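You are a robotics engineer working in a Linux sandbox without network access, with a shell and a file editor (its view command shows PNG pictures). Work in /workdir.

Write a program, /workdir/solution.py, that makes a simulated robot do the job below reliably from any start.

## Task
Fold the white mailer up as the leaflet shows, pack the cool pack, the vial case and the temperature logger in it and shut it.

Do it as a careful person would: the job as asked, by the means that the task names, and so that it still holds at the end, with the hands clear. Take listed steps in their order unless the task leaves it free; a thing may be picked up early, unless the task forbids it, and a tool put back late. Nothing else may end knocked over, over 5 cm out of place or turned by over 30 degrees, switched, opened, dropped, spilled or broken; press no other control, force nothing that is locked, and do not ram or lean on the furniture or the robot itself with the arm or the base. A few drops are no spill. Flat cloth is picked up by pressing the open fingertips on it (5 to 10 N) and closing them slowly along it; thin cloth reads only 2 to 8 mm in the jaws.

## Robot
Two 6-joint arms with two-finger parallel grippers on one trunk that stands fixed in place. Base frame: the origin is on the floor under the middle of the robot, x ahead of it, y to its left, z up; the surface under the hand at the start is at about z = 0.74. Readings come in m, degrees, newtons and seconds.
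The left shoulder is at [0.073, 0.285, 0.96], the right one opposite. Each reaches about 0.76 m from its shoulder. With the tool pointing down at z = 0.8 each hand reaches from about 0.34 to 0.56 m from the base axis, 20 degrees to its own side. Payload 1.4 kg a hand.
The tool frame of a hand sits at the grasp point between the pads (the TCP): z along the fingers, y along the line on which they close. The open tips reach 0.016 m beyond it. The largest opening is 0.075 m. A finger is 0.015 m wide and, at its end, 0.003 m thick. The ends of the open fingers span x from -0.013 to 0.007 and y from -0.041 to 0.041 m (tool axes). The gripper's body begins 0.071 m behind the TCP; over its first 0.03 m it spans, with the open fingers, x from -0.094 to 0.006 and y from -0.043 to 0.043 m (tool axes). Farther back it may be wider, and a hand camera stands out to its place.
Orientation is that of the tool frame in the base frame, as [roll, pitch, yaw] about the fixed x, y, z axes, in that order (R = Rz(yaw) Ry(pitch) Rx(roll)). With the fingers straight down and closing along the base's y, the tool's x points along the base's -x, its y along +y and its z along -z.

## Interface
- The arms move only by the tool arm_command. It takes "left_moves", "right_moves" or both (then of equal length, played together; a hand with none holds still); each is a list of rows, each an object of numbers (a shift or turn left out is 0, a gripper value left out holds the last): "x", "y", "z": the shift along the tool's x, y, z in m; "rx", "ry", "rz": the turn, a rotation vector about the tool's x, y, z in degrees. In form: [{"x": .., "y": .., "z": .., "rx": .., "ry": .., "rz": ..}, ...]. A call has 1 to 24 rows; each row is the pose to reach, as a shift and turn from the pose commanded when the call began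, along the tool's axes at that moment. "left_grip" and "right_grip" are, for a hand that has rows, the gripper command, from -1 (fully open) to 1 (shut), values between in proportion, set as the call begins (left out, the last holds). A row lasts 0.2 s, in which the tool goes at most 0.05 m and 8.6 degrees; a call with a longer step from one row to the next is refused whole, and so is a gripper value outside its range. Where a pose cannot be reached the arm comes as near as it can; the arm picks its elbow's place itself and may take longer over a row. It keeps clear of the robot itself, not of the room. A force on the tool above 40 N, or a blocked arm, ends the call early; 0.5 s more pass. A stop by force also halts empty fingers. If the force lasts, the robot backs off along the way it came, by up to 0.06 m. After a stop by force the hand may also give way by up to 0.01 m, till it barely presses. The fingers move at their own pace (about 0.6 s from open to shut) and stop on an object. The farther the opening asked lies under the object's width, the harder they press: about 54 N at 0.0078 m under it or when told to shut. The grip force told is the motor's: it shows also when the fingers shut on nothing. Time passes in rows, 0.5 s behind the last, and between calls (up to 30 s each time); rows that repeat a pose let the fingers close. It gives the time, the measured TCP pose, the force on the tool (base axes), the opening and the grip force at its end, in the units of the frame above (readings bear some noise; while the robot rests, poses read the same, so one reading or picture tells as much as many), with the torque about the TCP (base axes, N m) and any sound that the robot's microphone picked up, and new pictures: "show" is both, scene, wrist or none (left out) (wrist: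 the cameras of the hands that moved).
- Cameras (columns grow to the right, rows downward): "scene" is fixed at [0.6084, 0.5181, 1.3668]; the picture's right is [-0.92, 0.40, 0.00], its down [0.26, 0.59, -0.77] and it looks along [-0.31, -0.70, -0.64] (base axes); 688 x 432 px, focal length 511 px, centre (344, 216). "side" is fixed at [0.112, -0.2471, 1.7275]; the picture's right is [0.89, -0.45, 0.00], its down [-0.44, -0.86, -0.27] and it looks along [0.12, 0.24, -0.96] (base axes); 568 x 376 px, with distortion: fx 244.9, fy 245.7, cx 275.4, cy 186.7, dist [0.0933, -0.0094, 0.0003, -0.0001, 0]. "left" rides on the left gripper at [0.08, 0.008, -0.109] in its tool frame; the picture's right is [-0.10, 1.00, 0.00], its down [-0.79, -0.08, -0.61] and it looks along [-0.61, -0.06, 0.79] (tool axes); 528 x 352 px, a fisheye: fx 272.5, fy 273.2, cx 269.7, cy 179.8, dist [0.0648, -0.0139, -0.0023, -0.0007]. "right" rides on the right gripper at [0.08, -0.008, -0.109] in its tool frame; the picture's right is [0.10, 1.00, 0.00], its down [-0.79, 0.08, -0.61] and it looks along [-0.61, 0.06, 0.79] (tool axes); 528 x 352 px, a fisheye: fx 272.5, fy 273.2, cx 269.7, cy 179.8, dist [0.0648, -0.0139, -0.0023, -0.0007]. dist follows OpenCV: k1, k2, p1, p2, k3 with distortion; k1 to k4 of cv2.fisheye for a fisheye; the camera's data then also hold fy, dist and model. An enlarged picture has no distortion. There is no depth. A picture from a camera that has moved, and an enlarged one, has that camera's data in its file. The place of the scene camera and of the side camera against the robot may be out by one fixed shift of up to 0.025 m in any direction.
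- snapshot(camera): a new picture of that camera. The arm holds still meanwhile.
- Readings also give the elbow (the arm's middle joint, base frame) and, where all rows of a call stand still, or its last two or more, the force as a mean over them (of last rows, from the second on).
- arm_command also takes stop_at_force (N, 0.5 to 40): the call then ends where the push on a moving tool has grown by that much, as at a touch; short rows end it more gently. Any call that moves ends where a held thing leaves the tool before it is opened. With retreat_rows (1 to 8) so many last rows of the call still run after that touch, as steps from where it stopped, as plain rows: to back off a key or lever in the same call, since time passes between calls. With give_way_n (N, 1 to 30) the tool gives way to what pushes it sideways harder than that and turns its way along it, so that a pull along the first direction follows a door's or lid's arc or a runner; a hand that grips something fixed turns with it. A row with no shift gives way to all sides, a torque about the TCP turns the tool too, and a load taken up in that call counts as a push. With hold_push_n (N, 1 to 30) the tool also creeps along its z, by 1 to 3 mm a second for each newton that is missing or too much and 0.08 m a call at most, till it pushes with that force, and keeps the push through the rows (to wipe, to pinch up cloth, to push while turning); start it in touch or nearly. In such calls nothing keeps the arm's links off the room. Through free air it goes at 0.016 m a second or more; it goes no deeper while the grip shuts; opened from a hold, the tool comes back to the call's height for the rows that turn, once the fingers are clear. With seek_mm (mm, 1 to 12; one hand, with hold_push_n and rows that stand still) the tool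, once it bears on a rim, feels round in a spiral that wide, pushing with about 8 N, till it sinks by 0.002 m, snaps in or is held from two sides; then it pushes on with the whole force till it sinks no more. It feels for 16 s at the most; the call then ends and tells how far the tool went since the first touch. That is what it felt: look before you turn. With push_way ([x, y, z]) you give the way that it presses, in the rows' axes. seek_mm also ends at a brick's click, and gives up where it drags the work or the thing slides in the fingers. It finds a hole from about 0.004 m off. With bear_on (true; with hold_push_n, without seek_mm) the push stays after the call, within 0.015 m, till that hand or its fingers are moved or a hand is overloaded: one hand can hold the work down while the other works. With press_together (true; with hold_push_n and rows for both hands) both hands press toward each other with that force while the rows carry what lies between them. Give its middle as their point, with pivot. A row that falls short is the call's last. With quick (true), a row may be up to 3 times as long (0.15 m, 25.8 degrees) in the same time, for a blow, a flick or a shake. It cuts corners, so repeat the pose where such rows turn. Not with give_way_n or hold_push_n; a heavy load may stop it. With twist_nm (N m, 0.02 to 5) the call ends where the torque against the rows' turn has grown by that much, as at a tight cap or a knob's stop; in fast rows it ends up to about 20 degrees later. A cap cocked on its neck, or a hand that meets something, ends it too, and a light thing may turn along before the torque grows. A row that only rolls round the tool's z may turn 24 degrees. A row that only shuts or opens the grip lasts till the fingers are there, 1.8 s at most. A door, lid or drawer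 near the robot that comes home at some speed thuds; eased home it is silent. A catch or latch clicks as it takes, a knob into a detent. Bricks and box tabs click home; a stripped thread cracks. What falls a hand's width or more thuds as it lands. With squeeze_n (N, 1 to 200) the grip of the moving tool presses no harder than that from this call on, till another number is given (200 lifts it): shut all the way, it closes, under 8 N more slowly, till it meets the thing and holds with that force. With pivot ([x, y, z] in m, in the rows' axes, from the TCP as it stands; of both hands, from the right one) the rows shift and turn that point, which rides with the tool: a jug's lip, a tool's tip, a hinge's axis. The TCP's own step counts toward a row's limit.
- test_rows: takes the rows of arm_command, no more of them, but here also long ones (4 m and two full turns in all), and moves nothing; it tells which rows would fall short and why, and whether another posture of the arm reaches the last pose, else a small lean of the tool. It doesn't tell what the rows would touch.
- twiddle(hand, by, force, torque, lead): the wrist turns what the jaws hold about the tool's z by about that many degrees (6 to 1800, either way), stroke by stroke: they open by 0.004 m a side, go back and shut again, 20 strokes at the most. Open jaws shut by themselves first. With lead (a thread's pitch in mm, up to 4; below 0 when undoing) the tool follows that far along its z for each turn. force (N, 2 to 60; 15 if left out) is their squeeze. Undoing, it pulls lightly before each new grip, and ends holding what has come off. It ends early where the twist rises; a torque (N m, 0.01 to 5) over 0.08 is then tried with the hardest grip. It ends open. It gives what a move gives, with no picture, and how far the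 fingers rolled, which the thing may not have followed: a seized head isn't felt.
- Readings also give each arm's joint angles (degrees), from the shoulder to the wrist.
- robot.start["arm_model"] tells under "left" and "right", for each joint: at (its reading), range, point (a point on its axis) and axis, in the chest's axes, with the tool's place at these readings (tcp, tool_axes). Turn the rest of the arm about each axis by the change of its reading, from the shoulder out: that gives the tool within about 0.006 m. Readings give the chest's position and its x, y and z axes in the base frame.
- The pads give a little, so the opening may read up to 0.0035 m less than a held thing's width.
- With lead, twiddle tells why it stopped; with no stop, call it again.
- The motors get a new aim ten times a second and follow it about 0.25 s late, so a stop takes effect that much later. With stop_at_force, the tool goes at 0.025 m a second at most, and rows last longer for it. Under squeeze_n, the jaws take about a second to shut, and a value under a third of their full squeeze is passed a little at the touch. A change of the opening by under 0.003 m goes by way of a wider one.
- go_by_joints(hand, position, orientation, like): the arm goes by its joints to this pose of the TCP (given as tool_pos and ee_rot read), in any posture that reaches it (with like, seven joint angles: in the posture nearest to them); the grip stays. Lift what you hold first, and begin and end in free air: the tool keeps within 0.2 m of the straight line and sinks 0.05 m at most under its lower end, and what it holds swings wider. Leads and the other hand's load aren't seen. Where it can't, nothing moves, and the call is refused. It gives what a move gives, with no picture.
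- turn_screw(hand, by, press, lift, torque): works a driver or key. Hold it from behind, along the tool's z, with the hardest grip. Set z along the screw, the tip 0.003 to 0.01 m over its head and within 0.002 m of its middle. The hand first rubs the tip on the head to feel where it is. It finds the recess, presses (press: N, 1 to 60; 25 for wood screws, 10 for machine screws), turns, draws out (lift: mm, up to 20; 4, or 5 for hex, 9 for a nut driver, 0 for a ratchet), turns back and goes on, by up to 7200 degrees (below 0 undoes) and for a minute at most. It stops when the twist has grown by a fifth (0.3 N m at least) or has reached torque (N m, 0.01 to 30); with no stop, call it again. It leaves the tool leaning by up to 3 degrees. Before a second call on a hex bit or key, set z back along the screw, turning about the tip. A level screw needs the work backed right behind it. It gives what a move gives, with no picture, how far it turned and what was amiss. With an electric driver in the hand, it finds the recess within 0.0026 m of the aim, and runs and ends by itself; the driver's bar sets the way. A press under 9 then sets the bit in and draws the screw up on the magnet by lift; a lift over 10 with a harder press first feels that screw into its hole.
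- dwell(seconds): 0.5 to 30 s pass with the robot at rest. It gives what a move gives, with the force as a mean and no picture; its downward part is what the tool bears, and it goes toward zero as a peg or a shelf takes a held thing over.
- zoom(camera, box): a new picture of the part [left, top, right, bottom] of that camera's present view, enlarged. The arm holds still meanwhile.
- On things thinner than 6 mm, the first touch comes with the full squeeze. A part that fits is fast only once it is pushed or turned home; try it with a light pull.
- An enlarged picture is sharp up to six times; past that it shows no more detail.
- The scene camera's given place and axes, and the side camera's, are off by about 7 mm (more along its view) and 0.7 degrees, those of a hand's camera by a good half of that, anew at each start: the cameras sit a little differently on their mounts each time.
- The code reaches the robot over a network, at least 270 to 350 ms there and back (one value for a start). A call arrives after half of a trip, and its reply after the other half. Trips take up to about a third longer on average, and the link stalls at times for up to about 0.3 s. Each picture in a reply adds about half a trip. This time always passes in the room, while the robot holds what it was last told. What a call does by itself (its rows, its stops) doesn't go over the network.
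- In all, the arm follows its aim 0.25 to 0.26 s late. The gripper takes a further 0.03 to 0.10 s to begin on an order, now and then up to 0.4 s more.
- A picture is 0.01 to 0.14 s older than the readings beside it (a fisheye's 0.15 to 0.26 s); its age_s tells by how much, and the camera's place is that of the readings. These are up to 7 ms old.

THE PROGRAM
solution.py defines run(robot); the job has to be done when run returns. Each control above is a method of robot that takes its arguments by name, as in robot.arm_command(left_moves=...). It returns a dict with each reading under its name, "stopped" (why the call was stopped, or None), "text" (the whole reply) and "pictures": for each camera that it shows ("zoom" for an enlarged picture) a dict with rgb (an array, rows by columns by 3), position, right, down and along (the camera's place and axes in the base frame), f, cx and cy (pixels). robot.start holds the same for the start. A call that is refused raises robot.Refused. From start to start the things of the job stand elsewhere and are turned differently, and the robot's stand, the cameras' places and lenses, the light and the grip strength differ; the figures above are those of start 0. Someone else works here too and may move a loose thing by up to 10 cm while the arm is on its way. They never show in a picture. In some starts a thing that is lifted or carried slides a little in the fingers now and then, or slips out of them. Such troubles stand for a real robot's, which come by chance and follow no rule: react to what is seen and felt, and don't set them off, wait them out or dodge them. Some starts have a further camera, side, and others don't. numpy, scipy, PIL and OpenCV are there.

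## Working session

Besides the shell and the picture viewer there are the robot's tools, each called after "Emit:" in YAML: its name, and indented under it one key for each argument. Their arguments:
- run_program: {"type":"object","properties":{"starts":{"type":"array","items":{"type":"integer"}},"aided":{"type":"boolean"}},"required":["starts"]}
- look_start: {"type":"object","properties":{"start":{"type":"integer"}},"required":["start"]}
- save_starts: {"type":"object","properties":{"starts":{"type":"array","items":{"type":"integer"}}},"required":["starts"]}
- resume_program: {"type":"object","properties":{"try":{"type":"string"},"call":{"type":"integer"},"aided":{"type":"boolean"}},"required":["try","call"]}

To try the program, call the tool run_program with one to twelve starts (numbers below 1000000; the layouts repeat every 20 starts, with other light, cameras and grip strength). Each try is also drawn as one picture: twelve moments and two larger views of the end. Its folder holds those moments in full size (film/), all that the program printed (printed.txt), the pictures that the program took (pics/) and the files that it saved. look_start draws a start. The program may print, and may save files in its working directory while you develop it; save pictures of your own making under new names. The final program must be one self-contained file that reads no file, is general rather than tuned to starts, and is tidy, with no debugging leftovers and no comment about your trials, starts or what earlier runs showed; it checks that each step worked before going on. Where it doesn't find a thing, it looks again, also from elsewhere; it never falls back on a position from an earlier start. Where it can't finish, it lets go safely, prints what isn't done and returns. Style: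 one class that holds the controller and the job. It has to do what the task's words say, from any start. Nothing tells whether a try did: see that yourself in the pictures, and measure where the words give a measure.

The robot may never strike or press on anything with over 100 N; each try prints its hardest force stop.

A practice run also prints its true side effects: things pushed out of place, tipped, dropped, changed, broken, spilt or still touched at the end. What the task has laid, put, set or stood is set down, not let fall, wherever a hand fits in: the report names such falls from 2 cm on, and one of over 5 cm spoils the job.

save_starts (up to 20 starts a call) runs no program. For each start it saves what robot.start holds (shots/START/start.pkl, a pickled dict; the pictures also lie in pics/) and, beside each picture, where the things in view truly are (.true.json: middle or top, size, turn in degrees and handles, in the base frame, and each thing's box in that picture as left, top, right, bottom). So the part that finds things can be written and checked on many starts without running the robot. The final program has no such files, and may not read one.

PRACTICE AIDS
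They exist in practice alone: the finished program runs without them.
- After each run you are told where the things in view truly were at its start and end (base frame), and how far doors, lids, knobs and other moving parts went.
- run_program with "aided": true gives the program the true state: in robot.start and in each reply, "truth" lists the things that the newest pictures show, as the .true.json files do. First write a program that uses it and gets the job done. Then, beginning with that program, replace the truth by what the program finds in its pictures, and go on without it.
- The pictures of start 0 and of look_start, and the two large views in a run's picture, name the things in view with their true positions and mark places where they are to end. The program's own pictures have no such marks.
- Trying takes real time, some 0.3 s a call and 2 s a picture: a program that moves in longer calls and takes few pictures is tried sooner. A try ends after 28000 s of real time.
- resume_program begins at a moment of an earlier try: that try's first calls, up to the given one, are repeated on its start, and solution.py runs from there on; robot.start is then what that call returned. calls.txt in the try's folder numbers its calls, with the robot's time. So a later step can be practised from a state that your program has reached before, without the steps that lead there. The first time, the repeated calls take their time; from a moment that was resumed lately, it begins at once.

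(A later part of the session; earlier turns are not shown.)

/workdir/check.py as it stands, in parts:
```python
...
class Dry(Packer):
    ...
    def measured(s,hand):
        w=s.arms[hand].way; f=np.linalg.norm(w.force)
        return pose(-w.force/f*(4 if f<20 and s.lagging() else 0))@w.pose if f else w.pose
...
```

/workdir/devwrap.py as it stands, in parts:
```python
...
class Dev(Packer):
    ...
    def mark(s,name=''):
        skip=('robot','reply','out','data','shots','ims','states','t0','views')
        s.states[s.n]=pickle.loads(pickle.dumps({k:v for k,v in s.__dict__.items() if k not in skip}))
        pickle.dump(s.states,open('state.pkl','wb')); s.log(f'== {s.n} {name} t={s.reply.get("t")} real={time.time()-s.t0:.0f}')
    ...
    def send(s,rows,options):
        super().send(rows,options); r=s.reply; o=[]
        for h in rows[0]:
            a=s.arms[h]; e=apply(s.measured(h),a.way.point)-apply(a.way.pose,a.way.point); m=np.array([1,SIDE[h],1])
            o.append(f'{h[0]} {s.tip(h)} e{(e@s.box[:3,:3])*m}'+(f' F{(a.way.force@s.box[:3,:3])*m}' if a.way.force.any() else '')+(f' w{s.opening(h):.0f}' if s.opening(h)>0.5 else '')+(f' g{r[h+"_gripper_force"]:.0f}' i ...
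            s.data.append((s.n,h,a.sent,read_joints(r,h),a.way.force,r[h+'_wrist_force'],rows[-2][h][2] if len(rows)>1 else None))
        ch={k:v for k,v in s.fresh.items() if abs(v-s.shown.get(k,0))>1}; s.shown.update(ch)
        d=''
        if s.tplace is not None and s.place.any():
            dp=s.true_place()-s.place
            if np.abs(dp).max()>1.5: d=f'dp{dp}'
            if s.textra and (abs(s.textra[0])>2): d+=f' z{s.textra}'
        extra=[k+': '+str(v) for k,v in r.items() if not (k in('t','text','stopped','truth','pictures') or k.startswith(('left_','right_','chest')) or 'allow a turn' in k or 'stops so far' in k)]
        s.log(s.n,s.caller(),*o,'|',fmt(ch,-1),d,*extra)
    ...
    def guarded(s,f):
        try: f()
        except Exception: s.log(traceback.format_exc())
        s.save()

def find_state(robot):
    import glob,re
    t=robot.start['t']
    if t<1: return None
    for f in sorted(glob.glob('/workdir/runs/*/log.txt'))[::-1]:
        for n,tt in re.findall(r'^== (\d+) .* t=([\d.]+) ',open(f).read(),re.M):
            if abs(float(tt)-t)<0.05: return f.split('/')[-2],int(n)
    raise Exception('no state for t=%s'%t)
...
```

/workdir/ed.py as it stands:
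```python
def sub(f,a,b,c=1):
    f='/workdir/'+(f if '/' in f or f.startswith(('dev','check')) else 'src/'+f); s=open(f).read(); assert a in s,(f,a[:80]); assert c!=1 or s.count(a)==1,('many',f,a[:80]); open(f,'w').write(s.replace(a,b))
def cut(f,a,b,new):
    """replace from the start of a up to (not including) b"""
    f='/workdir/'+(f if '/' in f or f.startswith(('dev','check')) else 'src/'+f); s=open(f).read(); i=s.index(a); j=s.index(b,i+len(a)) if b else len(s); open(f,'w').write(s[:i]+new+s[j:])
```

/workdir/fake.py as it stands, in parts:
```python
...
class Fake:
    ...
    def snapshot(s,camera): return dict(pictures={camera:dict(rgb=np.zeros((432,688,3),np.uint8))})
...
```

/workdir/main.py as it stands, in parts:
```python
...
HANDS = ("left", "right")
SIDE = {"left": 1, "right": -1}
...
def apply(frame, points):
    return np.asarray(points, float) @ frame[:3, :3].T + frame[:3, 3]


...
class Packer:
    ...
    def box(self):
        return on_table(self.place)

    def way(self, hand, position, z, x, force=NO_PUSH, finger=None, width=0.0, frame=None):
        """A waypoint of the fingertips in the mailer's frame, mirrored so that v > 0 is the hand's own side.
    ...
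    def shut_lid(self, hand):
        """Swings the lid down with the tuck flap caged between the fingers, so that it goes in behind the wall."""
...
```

View /workdir/runs/055_start15/film.png

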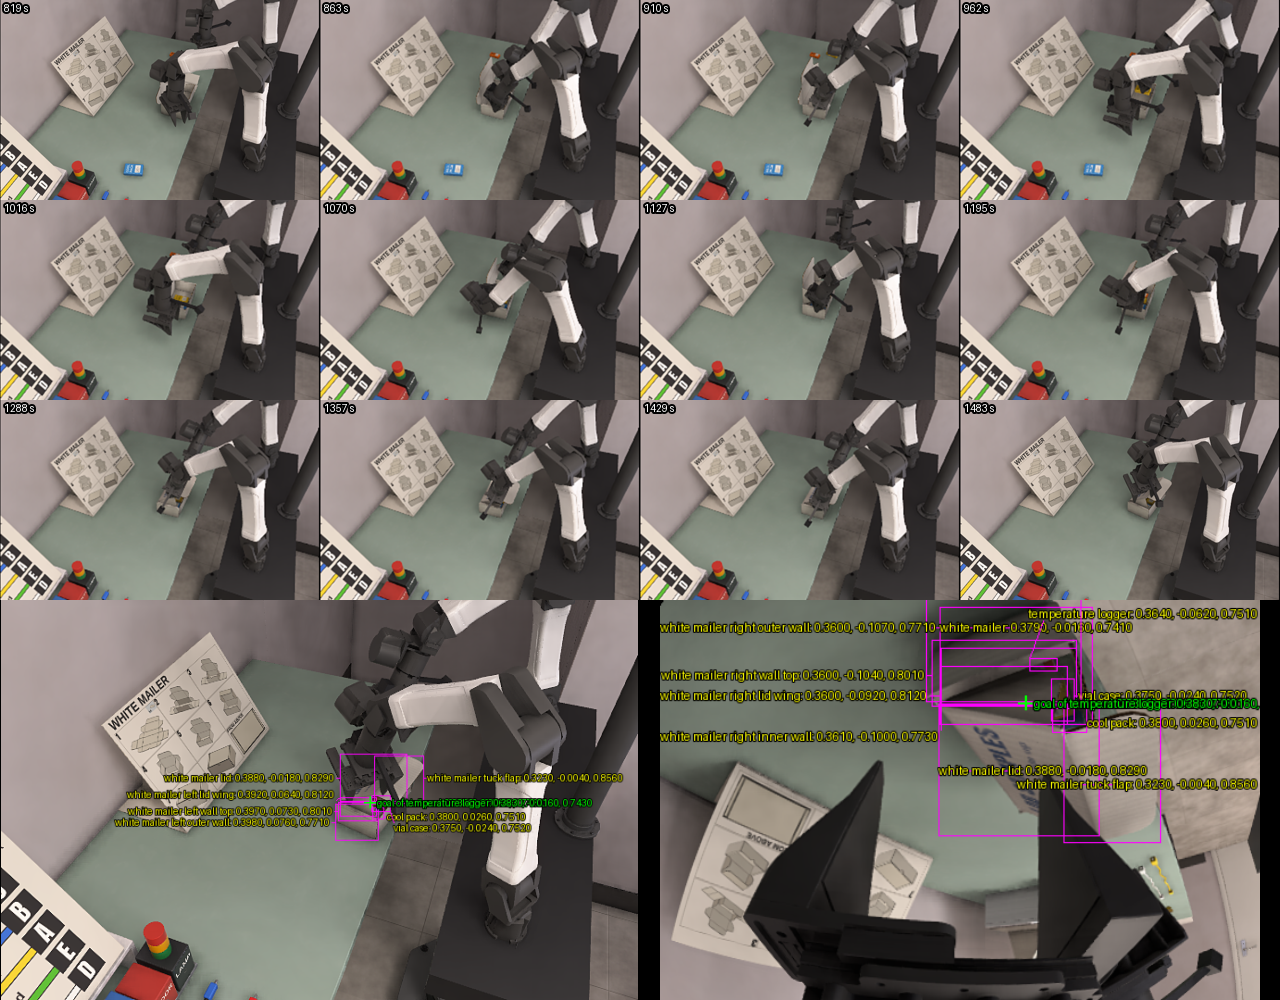

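```bash
cd /workdir; awk '$1>=484 && $1<=530' runs/055_start15/log.txt | cut -c1-230
```

```text
484 retire:1372 l [-72.8 249.  148.2] e[-2.8 -1.  -1.8] w40 | Rw=99 dp[0.9 1.8 0.6]
485 look:1023 l [-44.1 116.4 145.9] e[-0.8  2.2 -3.3] w75 r [-45.  114.2 147.1] e[-0.5  0.5 -2.2] w75 |  dp[0.9 1.8 0.6]
488 holding:1366 r [-71.1 248.5 150.8] e[-1.1 -1.5  0.8] |  
489 hold:1351 l [-11.5  73.  108.5] e[-1.5  3.   0.5] w40 |  
490 hold:1352 l [-9.3 69.3 43.8] e[ 0.7 -0.7  2.8] w40 |  
491 hold:1353 l [-10.5  85.3  41.6] e[-0.5  0.1  0.6] w9 g27 |  
492 hold:1354 l [-11.   83.2  40.5] e[-1.  -2.  -0.5] F[  0.   0. -14.] w9 g28 |  
493 fold_tuck:1632 r [ 62.8  79.6 226.5] e[1.4 1.2 0.2] w60 |  
494 fold_tuck:1633 r [ 60.8  35.9 189.8] e[ 1.2 -0.1  5.9] w60 |  
495 fold_tuck:1634 r [ 59.5  36.  185.8] e[-0.1  0.   1.9] w2 g35 |  
496 fold_tuck:1635 r [ 73.9  35.7 159.2] e[-2.  -0.3  3.5] w2 g35 | tuck=98 lid=-15 B=83 
497 fold_tuck:1636 r [ 53.2  34.8 176.3] e[ 0.8 -1.2  1.3] w2 g34 | tuck=56 lid=-0 
498 fold_tuck:1637 r [ 52.8  34.8 177.2] e[ 2.8 -1.2  2. ] w40 | tuck=50 
499 fold_tuck:1638 r [-71.2 248.9 150.9] e[-1.2 -1.1  0.9] w40 |  
500 let_go:1359 l [-9.1 86.8 41.7] e[0.9 1.6 0.7] w9 g28 |  
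501 let_go:1361 l [-9.2 85.3 42. ] e[0.8 0.1 1. ] w40 |  
502 retire:1372 l [-70.5 248.7 150.6] e[-0.5 -1.3  0.6] w40 |  
503 look:1023 l [-41.9 116.1 149.4] e[0.4 1.6 0.2] w75 r [-46.1 114.3 149.9] e[-0.7  1.   0.7] w75 |  
504 shut_lid:1648 l [ -8.7 130.2 111.2] e[-0.7  0.2  1.2] w50 |  
505 bear:1310 l [-6.8 86.2 86.2] e[1.2 0.7 3.2] w50 |  
506 bear:1311 l [-7.7 85.3 80.3] e[ 0.3 -0.2  2.3] w50 |  
507 bear:1311 l [-8.  86.1 78.5] e[0.3 0.5 2.4] w50 |  
508 bear:1311 l [-7.4 85.2 79.4] e[0.9 0.1 3.7] w50 |  
509 bear:1312 l [-7.  85.  70.6] e[ 1.  -0.5  2.6] w50 |  
510 bear:1313 l [-9.7 85.6 67.9] e[-1.7  0.1 -0.1] F[  0.   0. -15.] w50 |  
511 shut_lid:1651 r [ 53.5  19.8 210.6] e[-0.5 -0.2  3.1] w50 |  
512 shut_lid:1655 r [ 41.9  10.4 188.2] e[5.3 2.4 5.6] F[ 0.2 -0.  -1. ] w50 | tuck=54 lid=2 
513 shut_lid:1655 r [  7.4   9.2 168.6] e[-3.1  1.2 -4.3] F[-1.1  0.  -3.3] w50 | tuck=70 lid=9 B=91 
514 shut_lid:1655 r [-12.5   9.5 155.3] e[ 0.9  1.5 -0.9] F[-0.5  0.  -2.8] w50 | tuck=76 lid=20 
515 shut_lid:1655 r [-29.7  11.1 136.5] e[0.2 3.1 0.4] F[ 0.5  0.  -3.1] w50 | tuck=82 lid=32 
516 shut_lid:1655 r [-42.8  12.7 115.3] e[-3.3  4.7 -2.7] F[ 1.4  0.  -3.5] w45 | tuck=84 lid=46 Ri=98 
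517 shut_lid:1655 r [-25.2  10.4 104.1] e[15.4  2.4 -0.5] F[ 3.2 -0.  -3.2] w45 | tuck=80 lid=53 dp[25.7  3.2  2.2]
518 shut_lid:1655 r [-32.4   9.4  92.3] e[ 7.6  1.4 -2.3] F[ 0.7  0.  -3.2] w41 | tuck=63 lid=62 Lw=88 dp[29.2  4.1  2. ]
519 shut_lid:1655 r [-34.8   9.8  84.6] e[ 6.   1.8 -0.7] F[ 0.7  0.  -2.5] w41 | tuck=61 lid=67 dp[29.2  4.1  2. ]
520 shut_lid:1655 r [-37.2  10.3  76.6] e[6.7 2.3 0.6] F[ 1.6  0.  -2. ] w41 | lid=70 dp[29.2  4.1  2. ]
521 shut_lid:1655 r [-37.4  10.9  69. ] e[9.5 2.9 2.6] F[ 2.6  0.  -1.6] w41 | lid=74 dp[30.2  4.1  2. ]
522 shut_lid:1660 r [-7.7 11.1 73.5] e[ 0.6  3.1 -5.3] F[ 0.  -0.  -4.5] w41 | tuck=50 lid=83 dp[24.2  1.6 -0.6]
523 shut_lid:1660 r [-8.5 12.6 69.7] e[-0.2  4.6 -9.2] F[ 0.  -0.  -4.5] w72 | tuck=48 lid=85 dp[23.8  0.  -1.4]
524 shut_lid:1660 r [-9.1 12.1 68.1] e[1.5 4.1 4.3] F[ 0. -0. -6.] w72 | tuck=39 dp[23.8  0.  -1.4]
525 shut_lid:1660 r [-8.8 12.2 66.7] e[1.8 4.2 2.9] F[  0.  -0. -12.] w72 | tuck=34 dp[23.8  0.  -1.4]
526 retire:1372 r [-69.8 248.6 148.4] e[ 0.2 -1.4 -1.6] w72 | tuck=39 lid=52 dp[22.6 -0.1 -1.6]
527 retire:1372 l [-70.2 247.2 150.2] e[-0.2 -2.8  0.2] w50 |  dp[24.7 -4.1 -2.2]
528 look:1023 l [-41.4 116.8 147.4] e[ 0.   2.  -1.8] w75 r [-45.7 115.9 147.8] e[ 0.6  3.  -1.5] w75 |  dp[24.7 -4.1 -2.2]
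529 look:1023 l [-69.1  93.7 169.7] e[ 1.3 -0.1 -1.8] w75 r [-72.5  89.9 171.3] e[ 1.8 -0.8 -0.2] w75 |  dp[24.7 -4.1 -2.2]
530 slide:1277 l [ -9.3  89.2 115.9] e[-1.3  0.2  0.9] r [-10.2  89.8 115. ] e[-2.2  0.8 -0. ] |  
```

```bash
cd /workdir; sed -n '/^def tophold/,/^def [a-z]*(/p' exp3.py | head -30; sed -n '/^def shut/,/^def [a-z]*(/p' exp3.py | head -70; ls runs/049*; cut -c1-220 runs/049*/log.txt | tail -40
```

```text
def tophold(d,g,f=15):
    z=tilt(0,50); W=lambda w,ff=0: d.W(g,(-8,85.5,w),z,(0,1,0),(0,0,-ff))
    d.mv(g,d.W(g,(-8,130,110),z,(0,1,0)),w=50); d.to(g,W(73)[0]); d.mv(g,W(68),W(68,f),hold=1); d.show('tophold',[g])
def shut(d,h):
def shut(d,h):
    def sh(n):
        d.angles(); d.log(d.n,n,d.where(h),np.array(d.r[h+'_wrist_force']),'w',round(d.r[h+'_gripper_width']*1000,1),*[f'{k}={d.ang.get(k)}' for k in ('F','B','lid','tuck','Lw','Rw','pos')])
    P,_,_=chain2(83,51,B=83); d.mv(h,CW(d,h,(-20,215),10,55,v=120),CW(d,h,P+[4,20],16,55,v=20),w=55); sh('above')
    c=np.zeros(2)
    for th,ta,t,wd,B in ((86,58,12,55,85),(95,70,7,55,89),(108,80,5,55,90),(120,90,5,52,90),(128,101,9,48,90),(136,110,14,45,90),(148,110,25,45,90),(160,110,36,45,90)):
        P,F,Hh=chain2(th,ta,B=B); G=CW(d,h,P,t,wd,F+c); d.mv(h,G,w=wd,step=0.012,hold=1)
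        e=diff(d.now(h),G[0])[:3]@d.F[:3,:3]; c=np.clip(c+0.7*e[[0,2]]*[0.25,0.5],-3,3); sh(f'{th} {ta} P{P} F{F} e{e}')
        if th in (148,): d.pic(str(th),(0,0,80),130)
    R=lambda th,c=62: Hh+c*np.array(cs(th))+1.5*np.array(cs(th-90))
    d.mv(h,CW(d,h,R(162),36,45,(1,-3.5),True),step=0.012,hold=1); sh('rear')
    d.mv(h,CW(d,h,R(164),15,70,(0,-3.5),True),w=70,step=0.012,hold=1); sh('level')
    d.mv(h,CW(d,h,R(180),10,70,(0,-6),True),step=0.008,hold=1); sh('down')
    d.mv(h,CW(d,h,R(180),10,70,(0,-12),True),step=0.008,hold=1); sh('hard'); d.pic('hard',(0,0,60),130)
    d.lift(h,60); sh('off'); d.home(h)
def cage(th,ta,b,t,B=90.5):
def shut(d,h):
    def sh(n):
        d.angles(); d.log(d.n,n,d.where(h),np.array(d.r[h+'_wrist_force']),'w',round(d.r[h+'_gripper_width']*1000,1),*[f'{k}={d.ang.get(k)}' for k in ('F','B','lid','tuck','pos')])
    P,_,_=chain2(83,51,B=83); d.mv(h,CW(d,h,(-20,215),10,50,v=120),CW(d,h,P+[4,20],16,50,v=20),w=50); sh('above')
    c=np.zeros(2)
    def step(n,P,t,wd,F,rear=False):
        nonlocal c
        G=CW(d,h,P,t,wd,F+c,rear); d.mv(h,G,w=wd,step=0.012,hold=1)
        e=diff(d.now(h),G[0])[:3]@d.F[:3,:3]; c=np.clip(c+0.7*e[[0,2]]*[0.25,0.4],-3,3); sh(f'{n} P{P} wd{wd:.1f} F{F} e{e}')
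    for th,ta,t,wd,B in ((86,58,12,50,85),(95,68,7,50,89),(108,76,3,50,90),(120,84,0,50,90)):
        P,F,Hh=chain2(th,ta,B=B); step(f'{th} {ta}',P,t,wd,F)
    for th,ta,b,t in ((130,90,34,0),(137,99,32,5),(143,107,30,10),(149,111,29,15),(156,109,27,19),(163,105,25,22)):
        P,wd,F,Rr=cage(th,ta,b,t); step(f'{th} {ta}',P,t,wd,F)
    d.pic('in',(0,0,80),130)
    R=lambda th,c=(Rr-Hh)@cs(163): Hh+c*np.array(cs(th))+1.5*np.array(cs(th-90))
    c*=0; d.mv(h,CW(d,h,R(166),0,wd,(0,-4.5),True),step=0.012,hold=1); sh('level')
    d.mv(h,CW(d,h,R(166),0,72,(0,-4.5),True),w=72,step=0.012,hold=1); sh('open')
    d.mv(h,CW(d,h,R(180),5,72,(0,-6),True),step=0.008,hold=1); sh('down')
    d.mv(h,CW(d,h,R(180),5,72,(0,-12),True),step=0.008,hold=1); sh('hard'); d.pic('hard',(0,0,60),130)
    d.lift(h,60); sh('off'); d.home(h)
calls.txt
data.pkl
film
film.png
log.txt
pics
printed.txt
sheet0.jpg
solution.py
state.pkl
302 tophold | l [-8.9 85.7 68.6] e[-0.8  0.2  0.6] f[ 0.4  0.7 16.5] | B=83.1 F=84.4 Lfe=89.4 Li=92.7 Lo=89.5 Lt=86.6 Lw=87.1 Rt=82.1 Rw=90.3 lid=-0.8 pos=[0, 0, 2, 0, 0] tuck=50.8
303 above [ 51.6 -19.1 208.2] [ 0.8 -0.5 -0.8] w 50.3 F=84.4 B=83.1 lid=-0.8 tuck=50.8 pos=[0, 0, 2, 0, 0]
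304 86 58 P[ 37.  180.8] wd50.0 F[ 0.2 -1. ] e[-3.9  2.9 -5.9] [ 41.  -10.7 188. ] [ 0.8 -0.3  1.4] w 50.3 F=84.4 B=83.1 lid=1.2 tuck=55.8 pos=[0, 0, 2, 0, 0]
305 95 68 P[ 11.8 171.1] wd50.0 F[-0.1 -1.7] e[2.7 1.  2.8] [  8.7  -9.2 170.2] [1.3 0.4 3.3] w 50.3 F=84.4 B=87.3 lid=9.5 tuck=72.8 pos=[0, 0, 1, 0, 0]
306 108 76 P[-13.3 154.3] wd50.0 F[-0.1 -2.4] e[-1.1  1.3  3.3] [-12.2  -9.5 152.8] [1.7 0.9 3.8] w 49.9 F=84.4 B=91.3 lid=14.9 tuck=85.1 pos=[0, 0, 1, 0, 0]
307 120 84 P[-30.  134.3] wd50.0 F[ 1. -3.] e[-2.9  1.6 -2.3] [-26.8  -9.7 138. ] [0.9 0.3 3.2] w 49.9 F=84.4 B=91.3 lid=25.4 tuck=90.2 pos=[0, 0, 1, 0, 0]
308 130 90 P[-40.  116.1] wd46.3 F[ 2.  -3.3] e[0.2 2.3 2.2] [-40.2 -10.4 115.7] [0.4 1.3 3.8] w 46.3 F=84.4 B=91.3 lid=39.2 tuck=94.0 pos=[0, 0, 1, 0, 0]
309 137 99 P[-41.  102.7] wd44.9 F[ 3.2 -3.8] e[-1.7  3.4  0.7] [-39.3 -11.6 103.7] [-0.1 -0.3  4.6] w 43.4 F=84.4 B=91.3 lid=44.5 tuck=105.3 pos=[0, -1, 1, 0, 0]
310 143 107 P[-40.2  92.8] wd41.9 F[ 3.4 -3.9] e[-1.4  3.6 -1.1] [-39.  -11.8  95.5] [-0.7  0.3  4.7] w 42.0 F=84.4 B=91.3 lid=48.5 tuck=110.9 pos=[0, -1, 1, 0, 0]
  NOTE ['stopped in row 2 (right hand): the held thing left the tool; the commanded pose is now the measured one']
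  STOP stopped in row 2 (right hand): the held thing left the tool; the commanded pose is now the measured one
311 149 111 P[-40.9  83.5] wd40.5 F[ 3.7 -3.8] e[ -3.1   1.7 -10.2] [-38.7  -9.9  95.8] [-2.4 -1.9  2.5] w 44.2 F=84.4 B=None lid=48.5 tuck=106.8 pos=[3, -1, 1, 0, 0]
312 156 109 P[-43.9  74.2] wd40.3 F[ 4.6 -3.5] e[-9.2  2.5  4.1] [-34.7 -10.6  71.5] [-1.2 -0.1  3.3] w 39.7 F=84.4 B=None lid=68.4 tuck=106.6 pos=[12, -1, 1, 1, 0]
313 163 105 P[-46.6  64.7] wd41.4 F[ 5.6 -2.9] e[-11.2   2.7   2.7] [-35.5 -10.7  63.3] [0.8 0.5 1.4] w 40.6 F=83.4 B=None lid=74.3 tuck=103.6 pos=[14, -2, 1, 1, 0]
314 PIC in F=83.2 Li=92.7 Lo=89.5 Lt=86.6 Lw=90.0 Rfe=89.4 Ri=97.8 Rt=81.5 Rw=90.2 lid=73.8 pos=[15, -2, 1, 1, 0] tuck=98.0
  NOTE ['stopped in row 4 (right hand): the held thing left the tool; the commanded pose is now the measured one']
  STOP stopped in row 4 (right hand): the held thing left the tool; the commanded pose is now the measured one
315 level [ 4.4 -9.9 80.1] [1.8 2.5 0.6] w 41.5 F=83.2 B=None lid=74.2 tuck=98.0 pos=[16, -1, 1, 1, 0]
316 open [ -7.  -12.2  76.6] [-2.1 -2.5  4.6] w 72.6 F=83.1 B=None lid=77.0 tuck=97.0 pos=[2, -2, 1, 0, 0]
317 down [-13.9 -14.4  61.2] [1.7 0.9 8.4] w 72.1 F=83.1 B=None lid=91.4 tuck=88.0 pos=[-3, -4, 1, 0, 0]
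318 hard [-14.5 -14.2  60.4] [ 1.2  0.9 13.1] w 72.6 F=83.1 B=None lid=91.4 tuck=88.0 pos=[-3, -4, 1, 0, 0]
319 PIC hard F=83.1 Lfe=89.4 Li=92.7 Lo=89.5 Lt=86.6 Lw=90.0 Rfe=89.4 Rt=81.4 Rw=90.2 lid=91.4 pos=[-3, -4, 1, 0, 0] tuck=88.0
320 off [-11.7 -10.9 118.9] [-0.5 -1.1 -0.7] w 72.6 F=83.1 B=None lid=91.4 tuck=88.0 pos=[-3, -4, 1, 0, 0]
325 SEE lid F=83.1 Lt=86.6 Rfe=89.4 Ri=97.8 Ro=89.6 Rt=81.4 Rw=90.2 lid=91.4 pos=[-3, -4, 1, 0, 0] tuck=88.0
326 PIC end F=83.1 Lt=86.6 Rfe=89.4 Ri=97.8 Ro=89.6 Rt=81.4 Rw=90.2 lid=91.4 pos=[-3, -4, 1, 0, 0] tuck=88.0
329 SEE later F=83.1 Lt=86.6 Rfe=89.4 Ri=97.8 Ro=89.6 Rt=81.4 Rw=90.2 lid=91.4 pos=[-3, -4, 1, 0, 0] tuck=88.0
calls 329
```

```bash
cd /workdir; sed -n 510,520p runs/055_start15/calls.txt | cut -c1-200; ls runs/055_start15/film | head -30; cat check.py | cut -c1-260 | head -90
```

```text
510 1202.9 s arm_command
511 1206.1 s arm_command
512 1208.0 s arm_command
513 1209.8 s arm_command
514 1211.5 s arm_command
515 1213.1 s arm_command
516 1214.8 s arm_command
517 1216.2 s arm_command
518 1217.6 s arm_command
519 1218.9 s arm_command
520 1220.4 s arm_command
00_819s.png
01_863s.png
02_910s.png
03_962s.png
04_1016s.png
05_1070s.png
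06_1127s.png
07_1195s.png
08_1288s.png
09_1357s.png
10_1429s.png
11_1483s.png
# dry run of the steps: joint limits, gaps, room needed
import sys,pickle,inspect,numpy as np,cv2
import main; from main import *
import body,kin
ST=pickle.load(open('/workdir/shots/9/start.pkl','rb')); KK={h:kin.Kin(ST['arm_model'][h]) for h in HANDS}
DIST=[cv2.distanceTransform((RASTER!=i).astype(np.uint8),cv2.DIST_L2,5) for i in range(len(PANELS))]
def card_gap(S,box,angles,skip=()):
    P=unapply(box,S[:,:3]); best=(999,'',0)
    for i,(n,F) in enumerate(zip(PANELS,panel_frames(angles))):
        if n in skip: continue
        p=unapply(F,P); c=np.clip(np.round(p[:,:2]+300),0,599).astype(int)
        d=np.hypot(DIST[i][c[:,1],c[:,0]]+np.linalg.norm(p[:,:2]+300-c,axis=1)*(np.abs(p[:,:2]).max(1)>299),p[:,2]-1.5)-1.5-S[:,3]
        best=min(best,(d.min(),n,int(d.argmin())))
    return best
class R: start=ST; Refused=KeyError
class Dry(Packer):
    def __init__(s,place,angles):
        super().__init__(R); s.place=np.array(place,float); s.angles.update(angles); s.reply=dict(ST); s.reply.update(stopped=None,text=''); s.rec={}; s.far=900; s.left=600; s.near=100; s.on=False
        for h in HANDS: s.move(h,s.aimed(h,*LOOKOUTS[0][:2]))
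        s.on=True
    def note(s,k,v,info=''):
        if k not in s.rec or v<s.rec[k][0]:
            fr=[f for f in inspect.stack(0)[2:12] if f.filename.endswith('main.py') and f.function not in('play','move','settle','take_views','<genexpr>','bear','retire','ease_back','push_round','hold_flat','hold_floor')]
            s.rec[k]=(v,f'{fr[0].function}:{fr[0].lineno}' if fr else '',info)
    def measured(s,hand):
        w=s.arms[hand].way; f=np.linalg.norm(w.force)
        return pose(-w.force/f*(4 if f<20 and s.lagging() else 0))@w.pose if f else w.pose
    def lagging(s): return any(f.function=='push_round' for f in inspect.stack(0)[1:5])
    def opening(s,h): return max(s.arms[h].width,getattr(s,'held',0))
    def send(s,rows,options):
        for row in rows:
            S={}
            for h in HANDS:
                a=s.arms[h]; way,q,qc=row[h] if h in row else (a.way,a.joints,a.sent)
                S[h]=(body.arm_spheres(KK[h],qc,h,a.width),body.arm_spheres(KK[h],q,h,a.width)*1000)
                if h in row and s.on:
                    m=np.degrees(np.minimum(q-a.limits[:,0],a.limits[:,1]-q)); s.note('joint',m.min(),f'{h[0]}J{m.argmin()+1}')
                    s.note('elbow',np.degrees(q[2]),h[0]); s.note('plat',1000*body.platform_gap(S[h][0]),h[0])
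                    P=S[h][1][:-17-6]; P=np.vstack([P,S[h][1][-17:]]); w=P[:,2]-TABLE
                    s.note('behind',-((P[:,0]+P[:,3]*1.1-0.466*np.minimum(w,270)).max()-s.place[0]),h[0])
                    if h=='left':
                        k=P[:,0]>300; s.note('left',-((P[k,1]+P[k,3]-np.interp(w[k]-P[k,3],[70,71,135,136],[5,25,25,50])).max(initial=0)-s.place[1]))
                    B=S[h][1][S[h][1][:,3]>0]; s.note('table',(B[:,2]-B[:,3]-TABLE).min(),h[0])
                    g=card_gap(B,s.box,s.angles,s.skip)
                    if s.skip and h=='right' and s.angles['back']<60 and s.arms['left'].way.force.any() and row is rows[-1]:
                        for b in range(50,165,4):
                            for l in (0,-10,-20): gg=card_gap(S['left'][1],s.box,{**s.angles,'back':b,'lid':l},[n for n in PANELS if n not in LID]); s.note('swing',gg[0],f'{b} {gg[1:]}')
                    pass; s.note('card',g[0],f'{h[0]} {g[1]} {g[2]}')
            if s.on: s.note('arms',1000*body.gap(S['left'][0],S['right'][0]))
        for hand,(way,joints,sent) in rows[-1].items():
            a=s.arms[hand]; a.way,a.joints,a.sent=way,joints,sent; s.reply[hand+'_joint angles']=np.insert(np.degrees(joints),2,0)
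    def take_views(s,paths): s.play(paths,dict.fromkeys(paths,OPEN),step=45,twist=8); return []
    def look(s,*a,**k): s.take_views({h:[s.aimed(h,*LOOKOUTS[0][:2])] for h in HANDS})
    def seek_item(s,name): s.items[name]=np.array([450,400*(1 if name=='cool pack' else -1),0])
    def pick(s,h,name,grasps):
        s.items[name]=np.array([450,400*SIDE[h],15*SIDE[h]]); g=grasps[0]; s.on=False; s.move(OTHER[h], s.way(OTHER[h], (340, 280, 160), -UP, -U, frame=WORLD))
        s.move(h,Way(pose(CARRY*UP)@on_table(s.items[name])@g.tool,NO_PUSH,FINGERTIP),width=g.width); s.held=g.width; s.on=True; s.load=h,name,g; return g
A0={'right wing':10}; A1={**A0,'back':48}; A2={**A1,'front':6,'left inner':16,'right inner':16}
A3={**A2,'front':87,'left front ear':-33,'right front ear':-33}; A4={**A3,'back':88,'front':82,'left back ear':-33,'right back ear':-33}
A5={**A4,**{f'{h} {w} ear':85 for h in HANDS for w in('front','back')}}
A6={**A5,**{f'{h} {w}':90 for h in HANDS for w in('wall','top','inner')},'back':86}; A7={**A6,'left wing':88,'right wing':88}; A8={**A7,'tuck':51,'back':84}
LID=('back','lid','tuck','left wing','right wing','left back ear','right back ear')
def holding(d,a,h): d.holding(a,h)
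A45={**A4,'back':78,'right front ear':85,'right back ear':85}
STEPS={'looks':(A6,lambda d:[d.take_views({h:[d.aimed(h,*l[:2])] for h in HANDS}) for l in LOOKOUTS],()),'looks0':({},lambda d:[d.take_views({h:[d.aimed(h,*l[:2])] for h in HANDS}) for l in LOOKOUTS],()),'wingpry':({},lambda d:d.pry_wing(),()),'lid':(A0,lambda
 'sidepry':(A1,lambda d:[(d.pry_side(h),d.look()) for h in HANDS],()),'front':(A2,lambda d:d.fold_front(),()),'back':(A3,lambda d:d.fold_back(),LID),
 'earsL':(A45,lambda d:holding(d,d.fold_ears,'left'),()),'earsR':(A4,lambda d:holding(d,d.fold_ears,'right'),()),'sideL':(A5,lambda d:holding(d,d.fold_side,'left'),()),'sideR':({**A5,'right wing':0,'left wall':90,'left top':90,'left inner':90},lambda d:holding
 'retry':({**A5,'left wall':54,'left top':38,'left inner':70},lambda d:holding(d,d.fold_side,'left'),()),
 'pack':(A6,lambda d:[(d.pack(n),d.look()) for n in SLOTS],()),'wingL':(A6,lambda d:holding(d,d.fold_wing,'left'),()),'wingR':(A6,lambda d:holding(d,d.fold_wing,'right'),()),
 'tuck':(A7,lambda d:holding(d,d.fold_tuck,'right'),LID),'shut':(A8,lambda d:d.shut_lid('right'),LID),
 'slide':({},lambda d:d.slide(d.place+[5,5,3]),()),'slide2':(A4,lambda d:d.slide(d.place+[5,5,3]),()),'slide3':(A6,lambda d:d.slide(d.place+[5,5,3]),()),'close':({},lambda d:d.tour(CLOSE_UPS),())}
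def check(name,places,verbose=True):
    A,f,skip=STEPS[name]; rec={}
    for p in places:
        d=Dry(p,A); d.skip=skip
        try: f(d); d.look()
        except RuntimeError as e: d.note('fail',-1,str(e)); import traceback; print('   FAIL',p,e,[f'{x.name}:{x.lineno}' for x in traceback.extract_tb(sys.exc_info()[2])][2:5])
        for k,v in d.rec.items():
            if k not in rec or v[0]<rec[k][0]: rec[k]=v+(p,)
    lim=dict(joint=3,elbow=42,plat=15,arms=14,behind=-140,left=-435,table=8,card=4,swing=12)
    print(name,' '.join(f'{k} {rec[k][0]:.0f}' for k in lim if k in rec))
    for k in lim:
        if k in rec and rec[k][0]<lim[k]: print('      ',k,f'{rec[k][0]:.0f}',*rec[k][1:])
if __name__=='__main__':
    names=sys.argv[1].split(',') if sys.argv[1]!='all' else STEPS
    places=eval(sys.argv[2]) if len(sys.argv)>2 else [(390,0,0)]
    for n in names: check(n,places)
```

```bash
cd /workdir; python - <<'E'
from ed import *
sub('devwrap.py','''        for h in rows[0]:
            a=s.arms[h];''','''        for h in HANDS:
            if h not in rows[0]:
                a=s.arms[h]
                if a.way.force.any():
                    e=((apply(s.measured(h),a.way.point)-apply(a.way.pose,a.way.point))@s.box[:3,:3])*[1,SIDE[h],1]
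                    if np.abs(e-s.__dict__.get('lasthold',0)).max()>1.5: o.append(f'({h[0]} e{e} f{np.array(r[h+"_wrist_force"])})'); s.lasthold=e
                continue
            a=s.arms[h];''')
E
cat s1.py; cat > solution.py <<'E'
import sys; sys.path.insert(0,'/workdir')
from devwrap import *
def run(robot):
    d=Dev(robot,find_state(robot))
    send=d.send
    def snap(rows,o):
        send(rows,o)
        if 'right' in rows[0] and d.arms['left'].way.force.any():
            p=robot.snapshot(camera='left')['pictures']['left']; d.n+=1; cv2.imwrite(f'L{d.n}.jpg',p['rgb'][...,::-1])
    d.send=snap
    d.guarded(lambda: d.shut_lid('right'))
E
```

```text
import pickle,sys,numpy as np,cv2
from main import *
S=pickle.load(open(f'runs/{sys.argv[1]}/shots.pkl','rb'))[int(sys.argv[2]):int(sys.argv[3])]
I=[]
for s in S:
    v=make_view(s['picture'],s['hand'],s['joints'],s['camera']); im=s['picture']['rgb'][:,:,::-1].copy()
    for n,it in ITEMS.items():
        for o in colour_patches(v,it): cv2.polylines(im,[o.astype(np.int32)],True,(255,0,255),1)
    cv2.putText(im,f"{s['n']} {s['hand']}",(5,340),0,0.6,(0,255,255),1)
    I.append(im)
k=2 if len(I)<=4 else 3
while len(I)%k: I.append(0*I[0])
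cv2.imwrite('v/a.jpg',np.vstack([np.hstack(I[i:i+k]) for i in range(0,len(I),k)]))
```

Emit:
resume_program:
  try: "055_start15"
  call: 503
  aided: true

```text
start 15: the program crashed; ended at 1235 s after 40 calls; force stops 0; side effects: none; picture: runs/056_start15/film.png
truly, at the start (base frame, m): white mailer middle [0.471, 0.053, 0.741], turned -63.0 degrees; cool pack middle [0.456, 0.352, 0.748], turned 37.0 degrees; white mailer inside top [0.474, 0.055, 0.743], turned -63.0 degrees; vial case middle [0.47, -0.372, 0.749], turned -80.0 degrees; temperature logger middle [0.498, -0.268, 0.748], turned 9.0 degrees; white mailer left front ear middle [0.349, 0.118, 0.741], turned to -0.0 degrees (shut 90.0, open 0.0); white mailer left outer wall middle [0.415, 0.163, 0.741], turned to -0.0 degrees (shut 90.0, open 0.0); white mailer left wall top middle [0.4, 0.192, 0.741], turned to -0.0 degrees (shut 90.0, open 0.0); white mailer left inner wall middle [0.386, 0.221, 0.741], turned to -0.0 degrees (shut 90.0, open 0.0); white mailer front wall middle [0.399, 0.017, 0.741], turned to 0.0 degrees (shut 90.0, open 0.0); white mailer left back ear middle [0.491, 0.19, 0.741], turned to 0.0 degrees (shut 90.0, open 0.0); white mailer back wall middle [0.543, 0.09, 0.741], turned to -0.0 degrees (shut 90.0, open 0.0); white mailer right front ear middle [0.45, -0.083, 0.741], turned to -0.0 degrees (shut 90.0, open 0.0); white mailer left lid wing middle [0.567, 0.218, 0.741], turned to 0.0 degrees (shut 90.0, open 0.0); white mailer right outer wall middle [0.526, -0.056, 0.741], turned to -0.0 degrees (shut 90.0, open 0.0); white mailer lid middle [0.614, 0.126, 0.741], turned to -0.0 degrees (shut 90.0, open 0.0)
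truly, at the end (base frame, m): white mailer middle [0.444, -0.006, 0.741], turned -90.0 degrees; cool pack middle [0.438, 0.031, 0.751], turned -91.0 degrees; white mailer inside top [0.448, -0.006, 0.743], turned -90.0 degrees; vial case middle [0.443, -0.017, 0.752], turned -90.0 degrees; temperature logger middle [0.44, -0.055, 0.751], turned -90.0 degrees; white mailer right wall top middle [0.445, -0.096, 0.801], turned to 80.9 degrees (shut 90.0, open 0.0); white mailer right lid wing middle [0.442, -0.085, 0.813], turned to 98.8 degrees (shut 90.0, open 0.0); white mailer left lid wing middle [0.441, 0.076, 0.813], turned to 88.9 degrees (shut 90.0, open 0.0); white mailer left wall top middle [0.444, 0.084, 0.801], turned to 86.1 degrees (shut 90.0, open 0.0); white mailer right outer wall middle [0.445, -0.1, 0.771], turned to 89.6 degrees (shut 90.0, open 0.0); white mailer left outer wall middle [0.444, 0.087, 0.771], turned to 89.5 degrees (shut 90.0, open 0.0); white mailer left inner wall middle [0.444, 0.08, 0.772], turned to 93.2 degrees (shut 90.0, open 0.0); white mailer tuck flap middle [0.388, -0.006, 0.859], turned to 38.6 degrees (shut 90.0, open 0.0); white mailer lid middle [0.454, -0.006, 0.83], turned to 52.1 degrees (shut 90.0, open 0.0); white mailer front wall middle [0.393, -0.006, 0.771], turned to 90.3 degrees (shut 90.0, open 0.0); white mailer back wall middle [0.495, -0.006, 0.771], turned to 91.3 degrees (shut 90.0, open 0.0)
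truly, parts that move: white mailer left front ear turns from 90 (shut) to 0 (open) degrees: -0 at the start, -0 to -0 on the way, -0 at the end; white mailer left outer wall turns from 90 (shut) to 0 (open) degrees: -0 at the start, -0 to 90.4 on the way, 89.5 at the end; white mailer left wall top turns from 90 (shut) to 0 (open) degrees: -0 at the start, -0 to 87.5 on the way, 86.1 at the end; white mailer left inner wall turns from 90 (shut) to 0 (open) degrees: -0 at the start, -0 to 93.9 on the way, 93.2 at the end; white mailer front wall turns from 90 (shut) to 0 (open) degrees: 0 at the start, 0 to 90.3 on the way, 90.3 at the end; white mailer left back ear turns from 90 (shut) to 0 (open) degrees: 0 at the start, 0 to 89.5 on the way, 89.5 at the end; white mailer back wall turns from 90 (shut) to 0 (open) degrees: -0 at the start, -0 to 91.3 on the way, 91.3 at the end; white mailer right front ear turns from 90 (shut) to 0 (open) degrees: -0 at the start, -0 to -0 on the way, -0 at the end
Traceback (most recent call last):
  File "solution.py", line 11, in run
    d.guarded(lambda: d.shut_lid('right'))
    ~~~~~~~~~^^^^^^^^^^^^^^^^^^^^^^^^^^^^^
  File "/workdir/devwrap.py", line 127, in guarded
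    s.save()
    ~~~~~~^^
  File "/workdir/devwrap.py", line 123, in save
    pickle.dump(s.data,open('data.pkl','wb')); pickle.dump(s.shots,open('shots.pkl','wb')); s.mark('end')
                                                                                            ~~~~~~^^^^^^^
  File "/workdir/devwrap.py", line 48, in mark
    s.states[s.n]=pickle.loads(pickle.dumps({k:v for k,v in s.__dict__.items() if k not in skip}))
                               ~~~~~~~~~~~~^^^^^^^^^^^^^^^^^^^^^^^^^^^^^^^^^^^^^^^^^^^^^^^^^^^^^^
AttributeError: Can't get local object 'run.<locals>.snap'
```

```bash
cd /workdir; sed -i "s/skip=('robot',/skip=('send','robot',/" devwrap.py; cut -c1-230 runs/056_start15/log.txt; cat > sheet.py <<'E'
import sys,glob,cv2,numpy as np
fs=sorted(glob.glob(sys.argv[1]))[slice(*map(int,sys.argv[2].split(':')))] if len(sys.argv)>2 else sorted(glob.glob(sys.argv[1]))
I=[cv2.putText(cv2.imread(f),f.split('/')[-1],(5,20),0,0.6,(0,255,255),1) for f in fs]
k=2 if len(I)<=4 else 3
while len(I)%k: I.append(0*I[0])
cv2.imwrite('v/a.jpg',np.vstack([np.hstack(I[i:i+k]) for i in range(0,len(I),k)]))
E
python sheet.py 'runs/056_start15/L*.jpg' 3:9
```

```text
504 snap:7 l [ -6.9 130.1 110.8] e[1.1 0.1 0.8] w50 |  
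505 snap:7 l [-5.8 85.8 85.9] e[2.2 0.3 2.9] w50 |  
506 snap:7 l [-7.5 86.  80.6] e[0.5 0.5 2.6] w50 |  
507 snap:7 l [-7.3 85.5 79. ] e[1.1 0.5 3.1] w50 |  
508 snap:7 l [-7.4 85.6 79. ] e[1.6 0.5 3.8] w50 |  
509 snap:7 l [-7.  85.4 70.7] e[ 1.  -0.1  2.7] w50 |  
510 snap:7 l [-8.8 86.4 68.4] e[-0.8  0.9  0.4] F[  0.   0. -15.] w50 |  
511 snap:7 (l e[-1.6 -0.2  0.4] f[ 1.2 -0.5 15.9]) r [ 53.2  21.  208.9] e[-0.7  1.   1.4] w50 |  
513 snap:7 r [ 40.7  11.2 186.9] e[4.1 3.2 4.2] F[ 0.2  0.  -1. ] w50 | tuck=57 lid=2 
515 snap:7 r [  7.2   9.1 168.8] e[-3.3  1.1 -4.1] F[-0.9  0.  -2.9] w50 | tuck=70 lid=9 B=91 
517 snap:7 (l e[-35.6  40.4 -49.1] f[0.4 1.2 1. ]) r [ -8.9   9.3 158. ] e[4.5 1.3 1.8] F[-0.3  0.  -2.5] w50 | tuck=76 lid=17 
519 snap:7 r [-32.6  10.7 134.6] e[-2.7  2.7 -1.6] F[ 0.1  0.  -3.6] w50 | tuck=80 lid=34 
521 snap:7 r [-41.5  11.7 116.1] e[-1.9  3.7 -1.9] F[ 1.5  0.  -3.4] w45 | tuck=83 lid=45 dp[ 2.3 -0.1  0.3]
523 snap:7 r [-27.5  10.8 103.2] e[13.1  2.8 -1.4] F[ 3.1 -0.  -3.3] w45 | tuck=81 lid=53 dp[23.3  1.9  1.5]
525 snap:7 r [-31.7   8.3  93.9] e[ 8.3  0.3 -0.7] F[ 1.   0.  -3.1] w41 | tuck=69 lid=61 Lw=88 dp[27.8  3.   1.7]
527 snap:7 (l e[-37.4  40.4 -50. ] f[-0.2 -0.1  1.4]) r [-35.7   9.3  84.2] e[ 5.1  1.3 -1.1] F[ 0.7  0.  -2.8] w41 | tuck=64 lid=67 dp[27.8  3.   1.7]
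529 snap:7 r [-37.5   9.8  76.4] e[6.4 1.8 0.4] F[ 1.6  0.  -2.1] w41 | tuck=63 lid=71 dp[27.8  3.   1.7]
531 snap:7 r [-36.5   9.3  69.7] e[10.3  1.3  3.3] F[ 2.6  0.  -1.7] w41 | lid=74 dp[29.7  3.6  1.6]
533 snap:7 r [-6.1 10.4 73.7] e[ 2.2  2.4 -5.1] F[ 0.  -0.  -4.5] w41 | tuck=50 lid=83 dp[27.2  3.6  1.3]
535 snap:7 r [-7.5 12.8 70.2] e[ 0.8  4.8 -8.6] F[ 0.  -0.  -4.5] w72 | tuck=48 lid=85 dp[26.3  0.5  0.1]
537 snap:7 r [-8.1 13.3 67.4] e[2.6 5.3 3.5] F[ 0. -0. -6.] w72 | tuck=35 lid=86 dp[26.3  0.5  0.1]
539 snap:7 r [-7.7 12.7 67.3] e[2.9 4.7 3.5] F[  0.  -0. -12.] w72 | tuck=32 dp[26.3  0.5  0.1]
541 snap:7 r [-70.7 249.7 148.5] e[-0.7 -0.3 -1.5] w72 | tuck=39 lid=52 dp[25.7  0.4 -0.2]
543 snap:7 l [-70.6 248.  150.2] e[-0.6 -2.   0.2] w50 |  dp[28.4 -5.8 -0.9]
```

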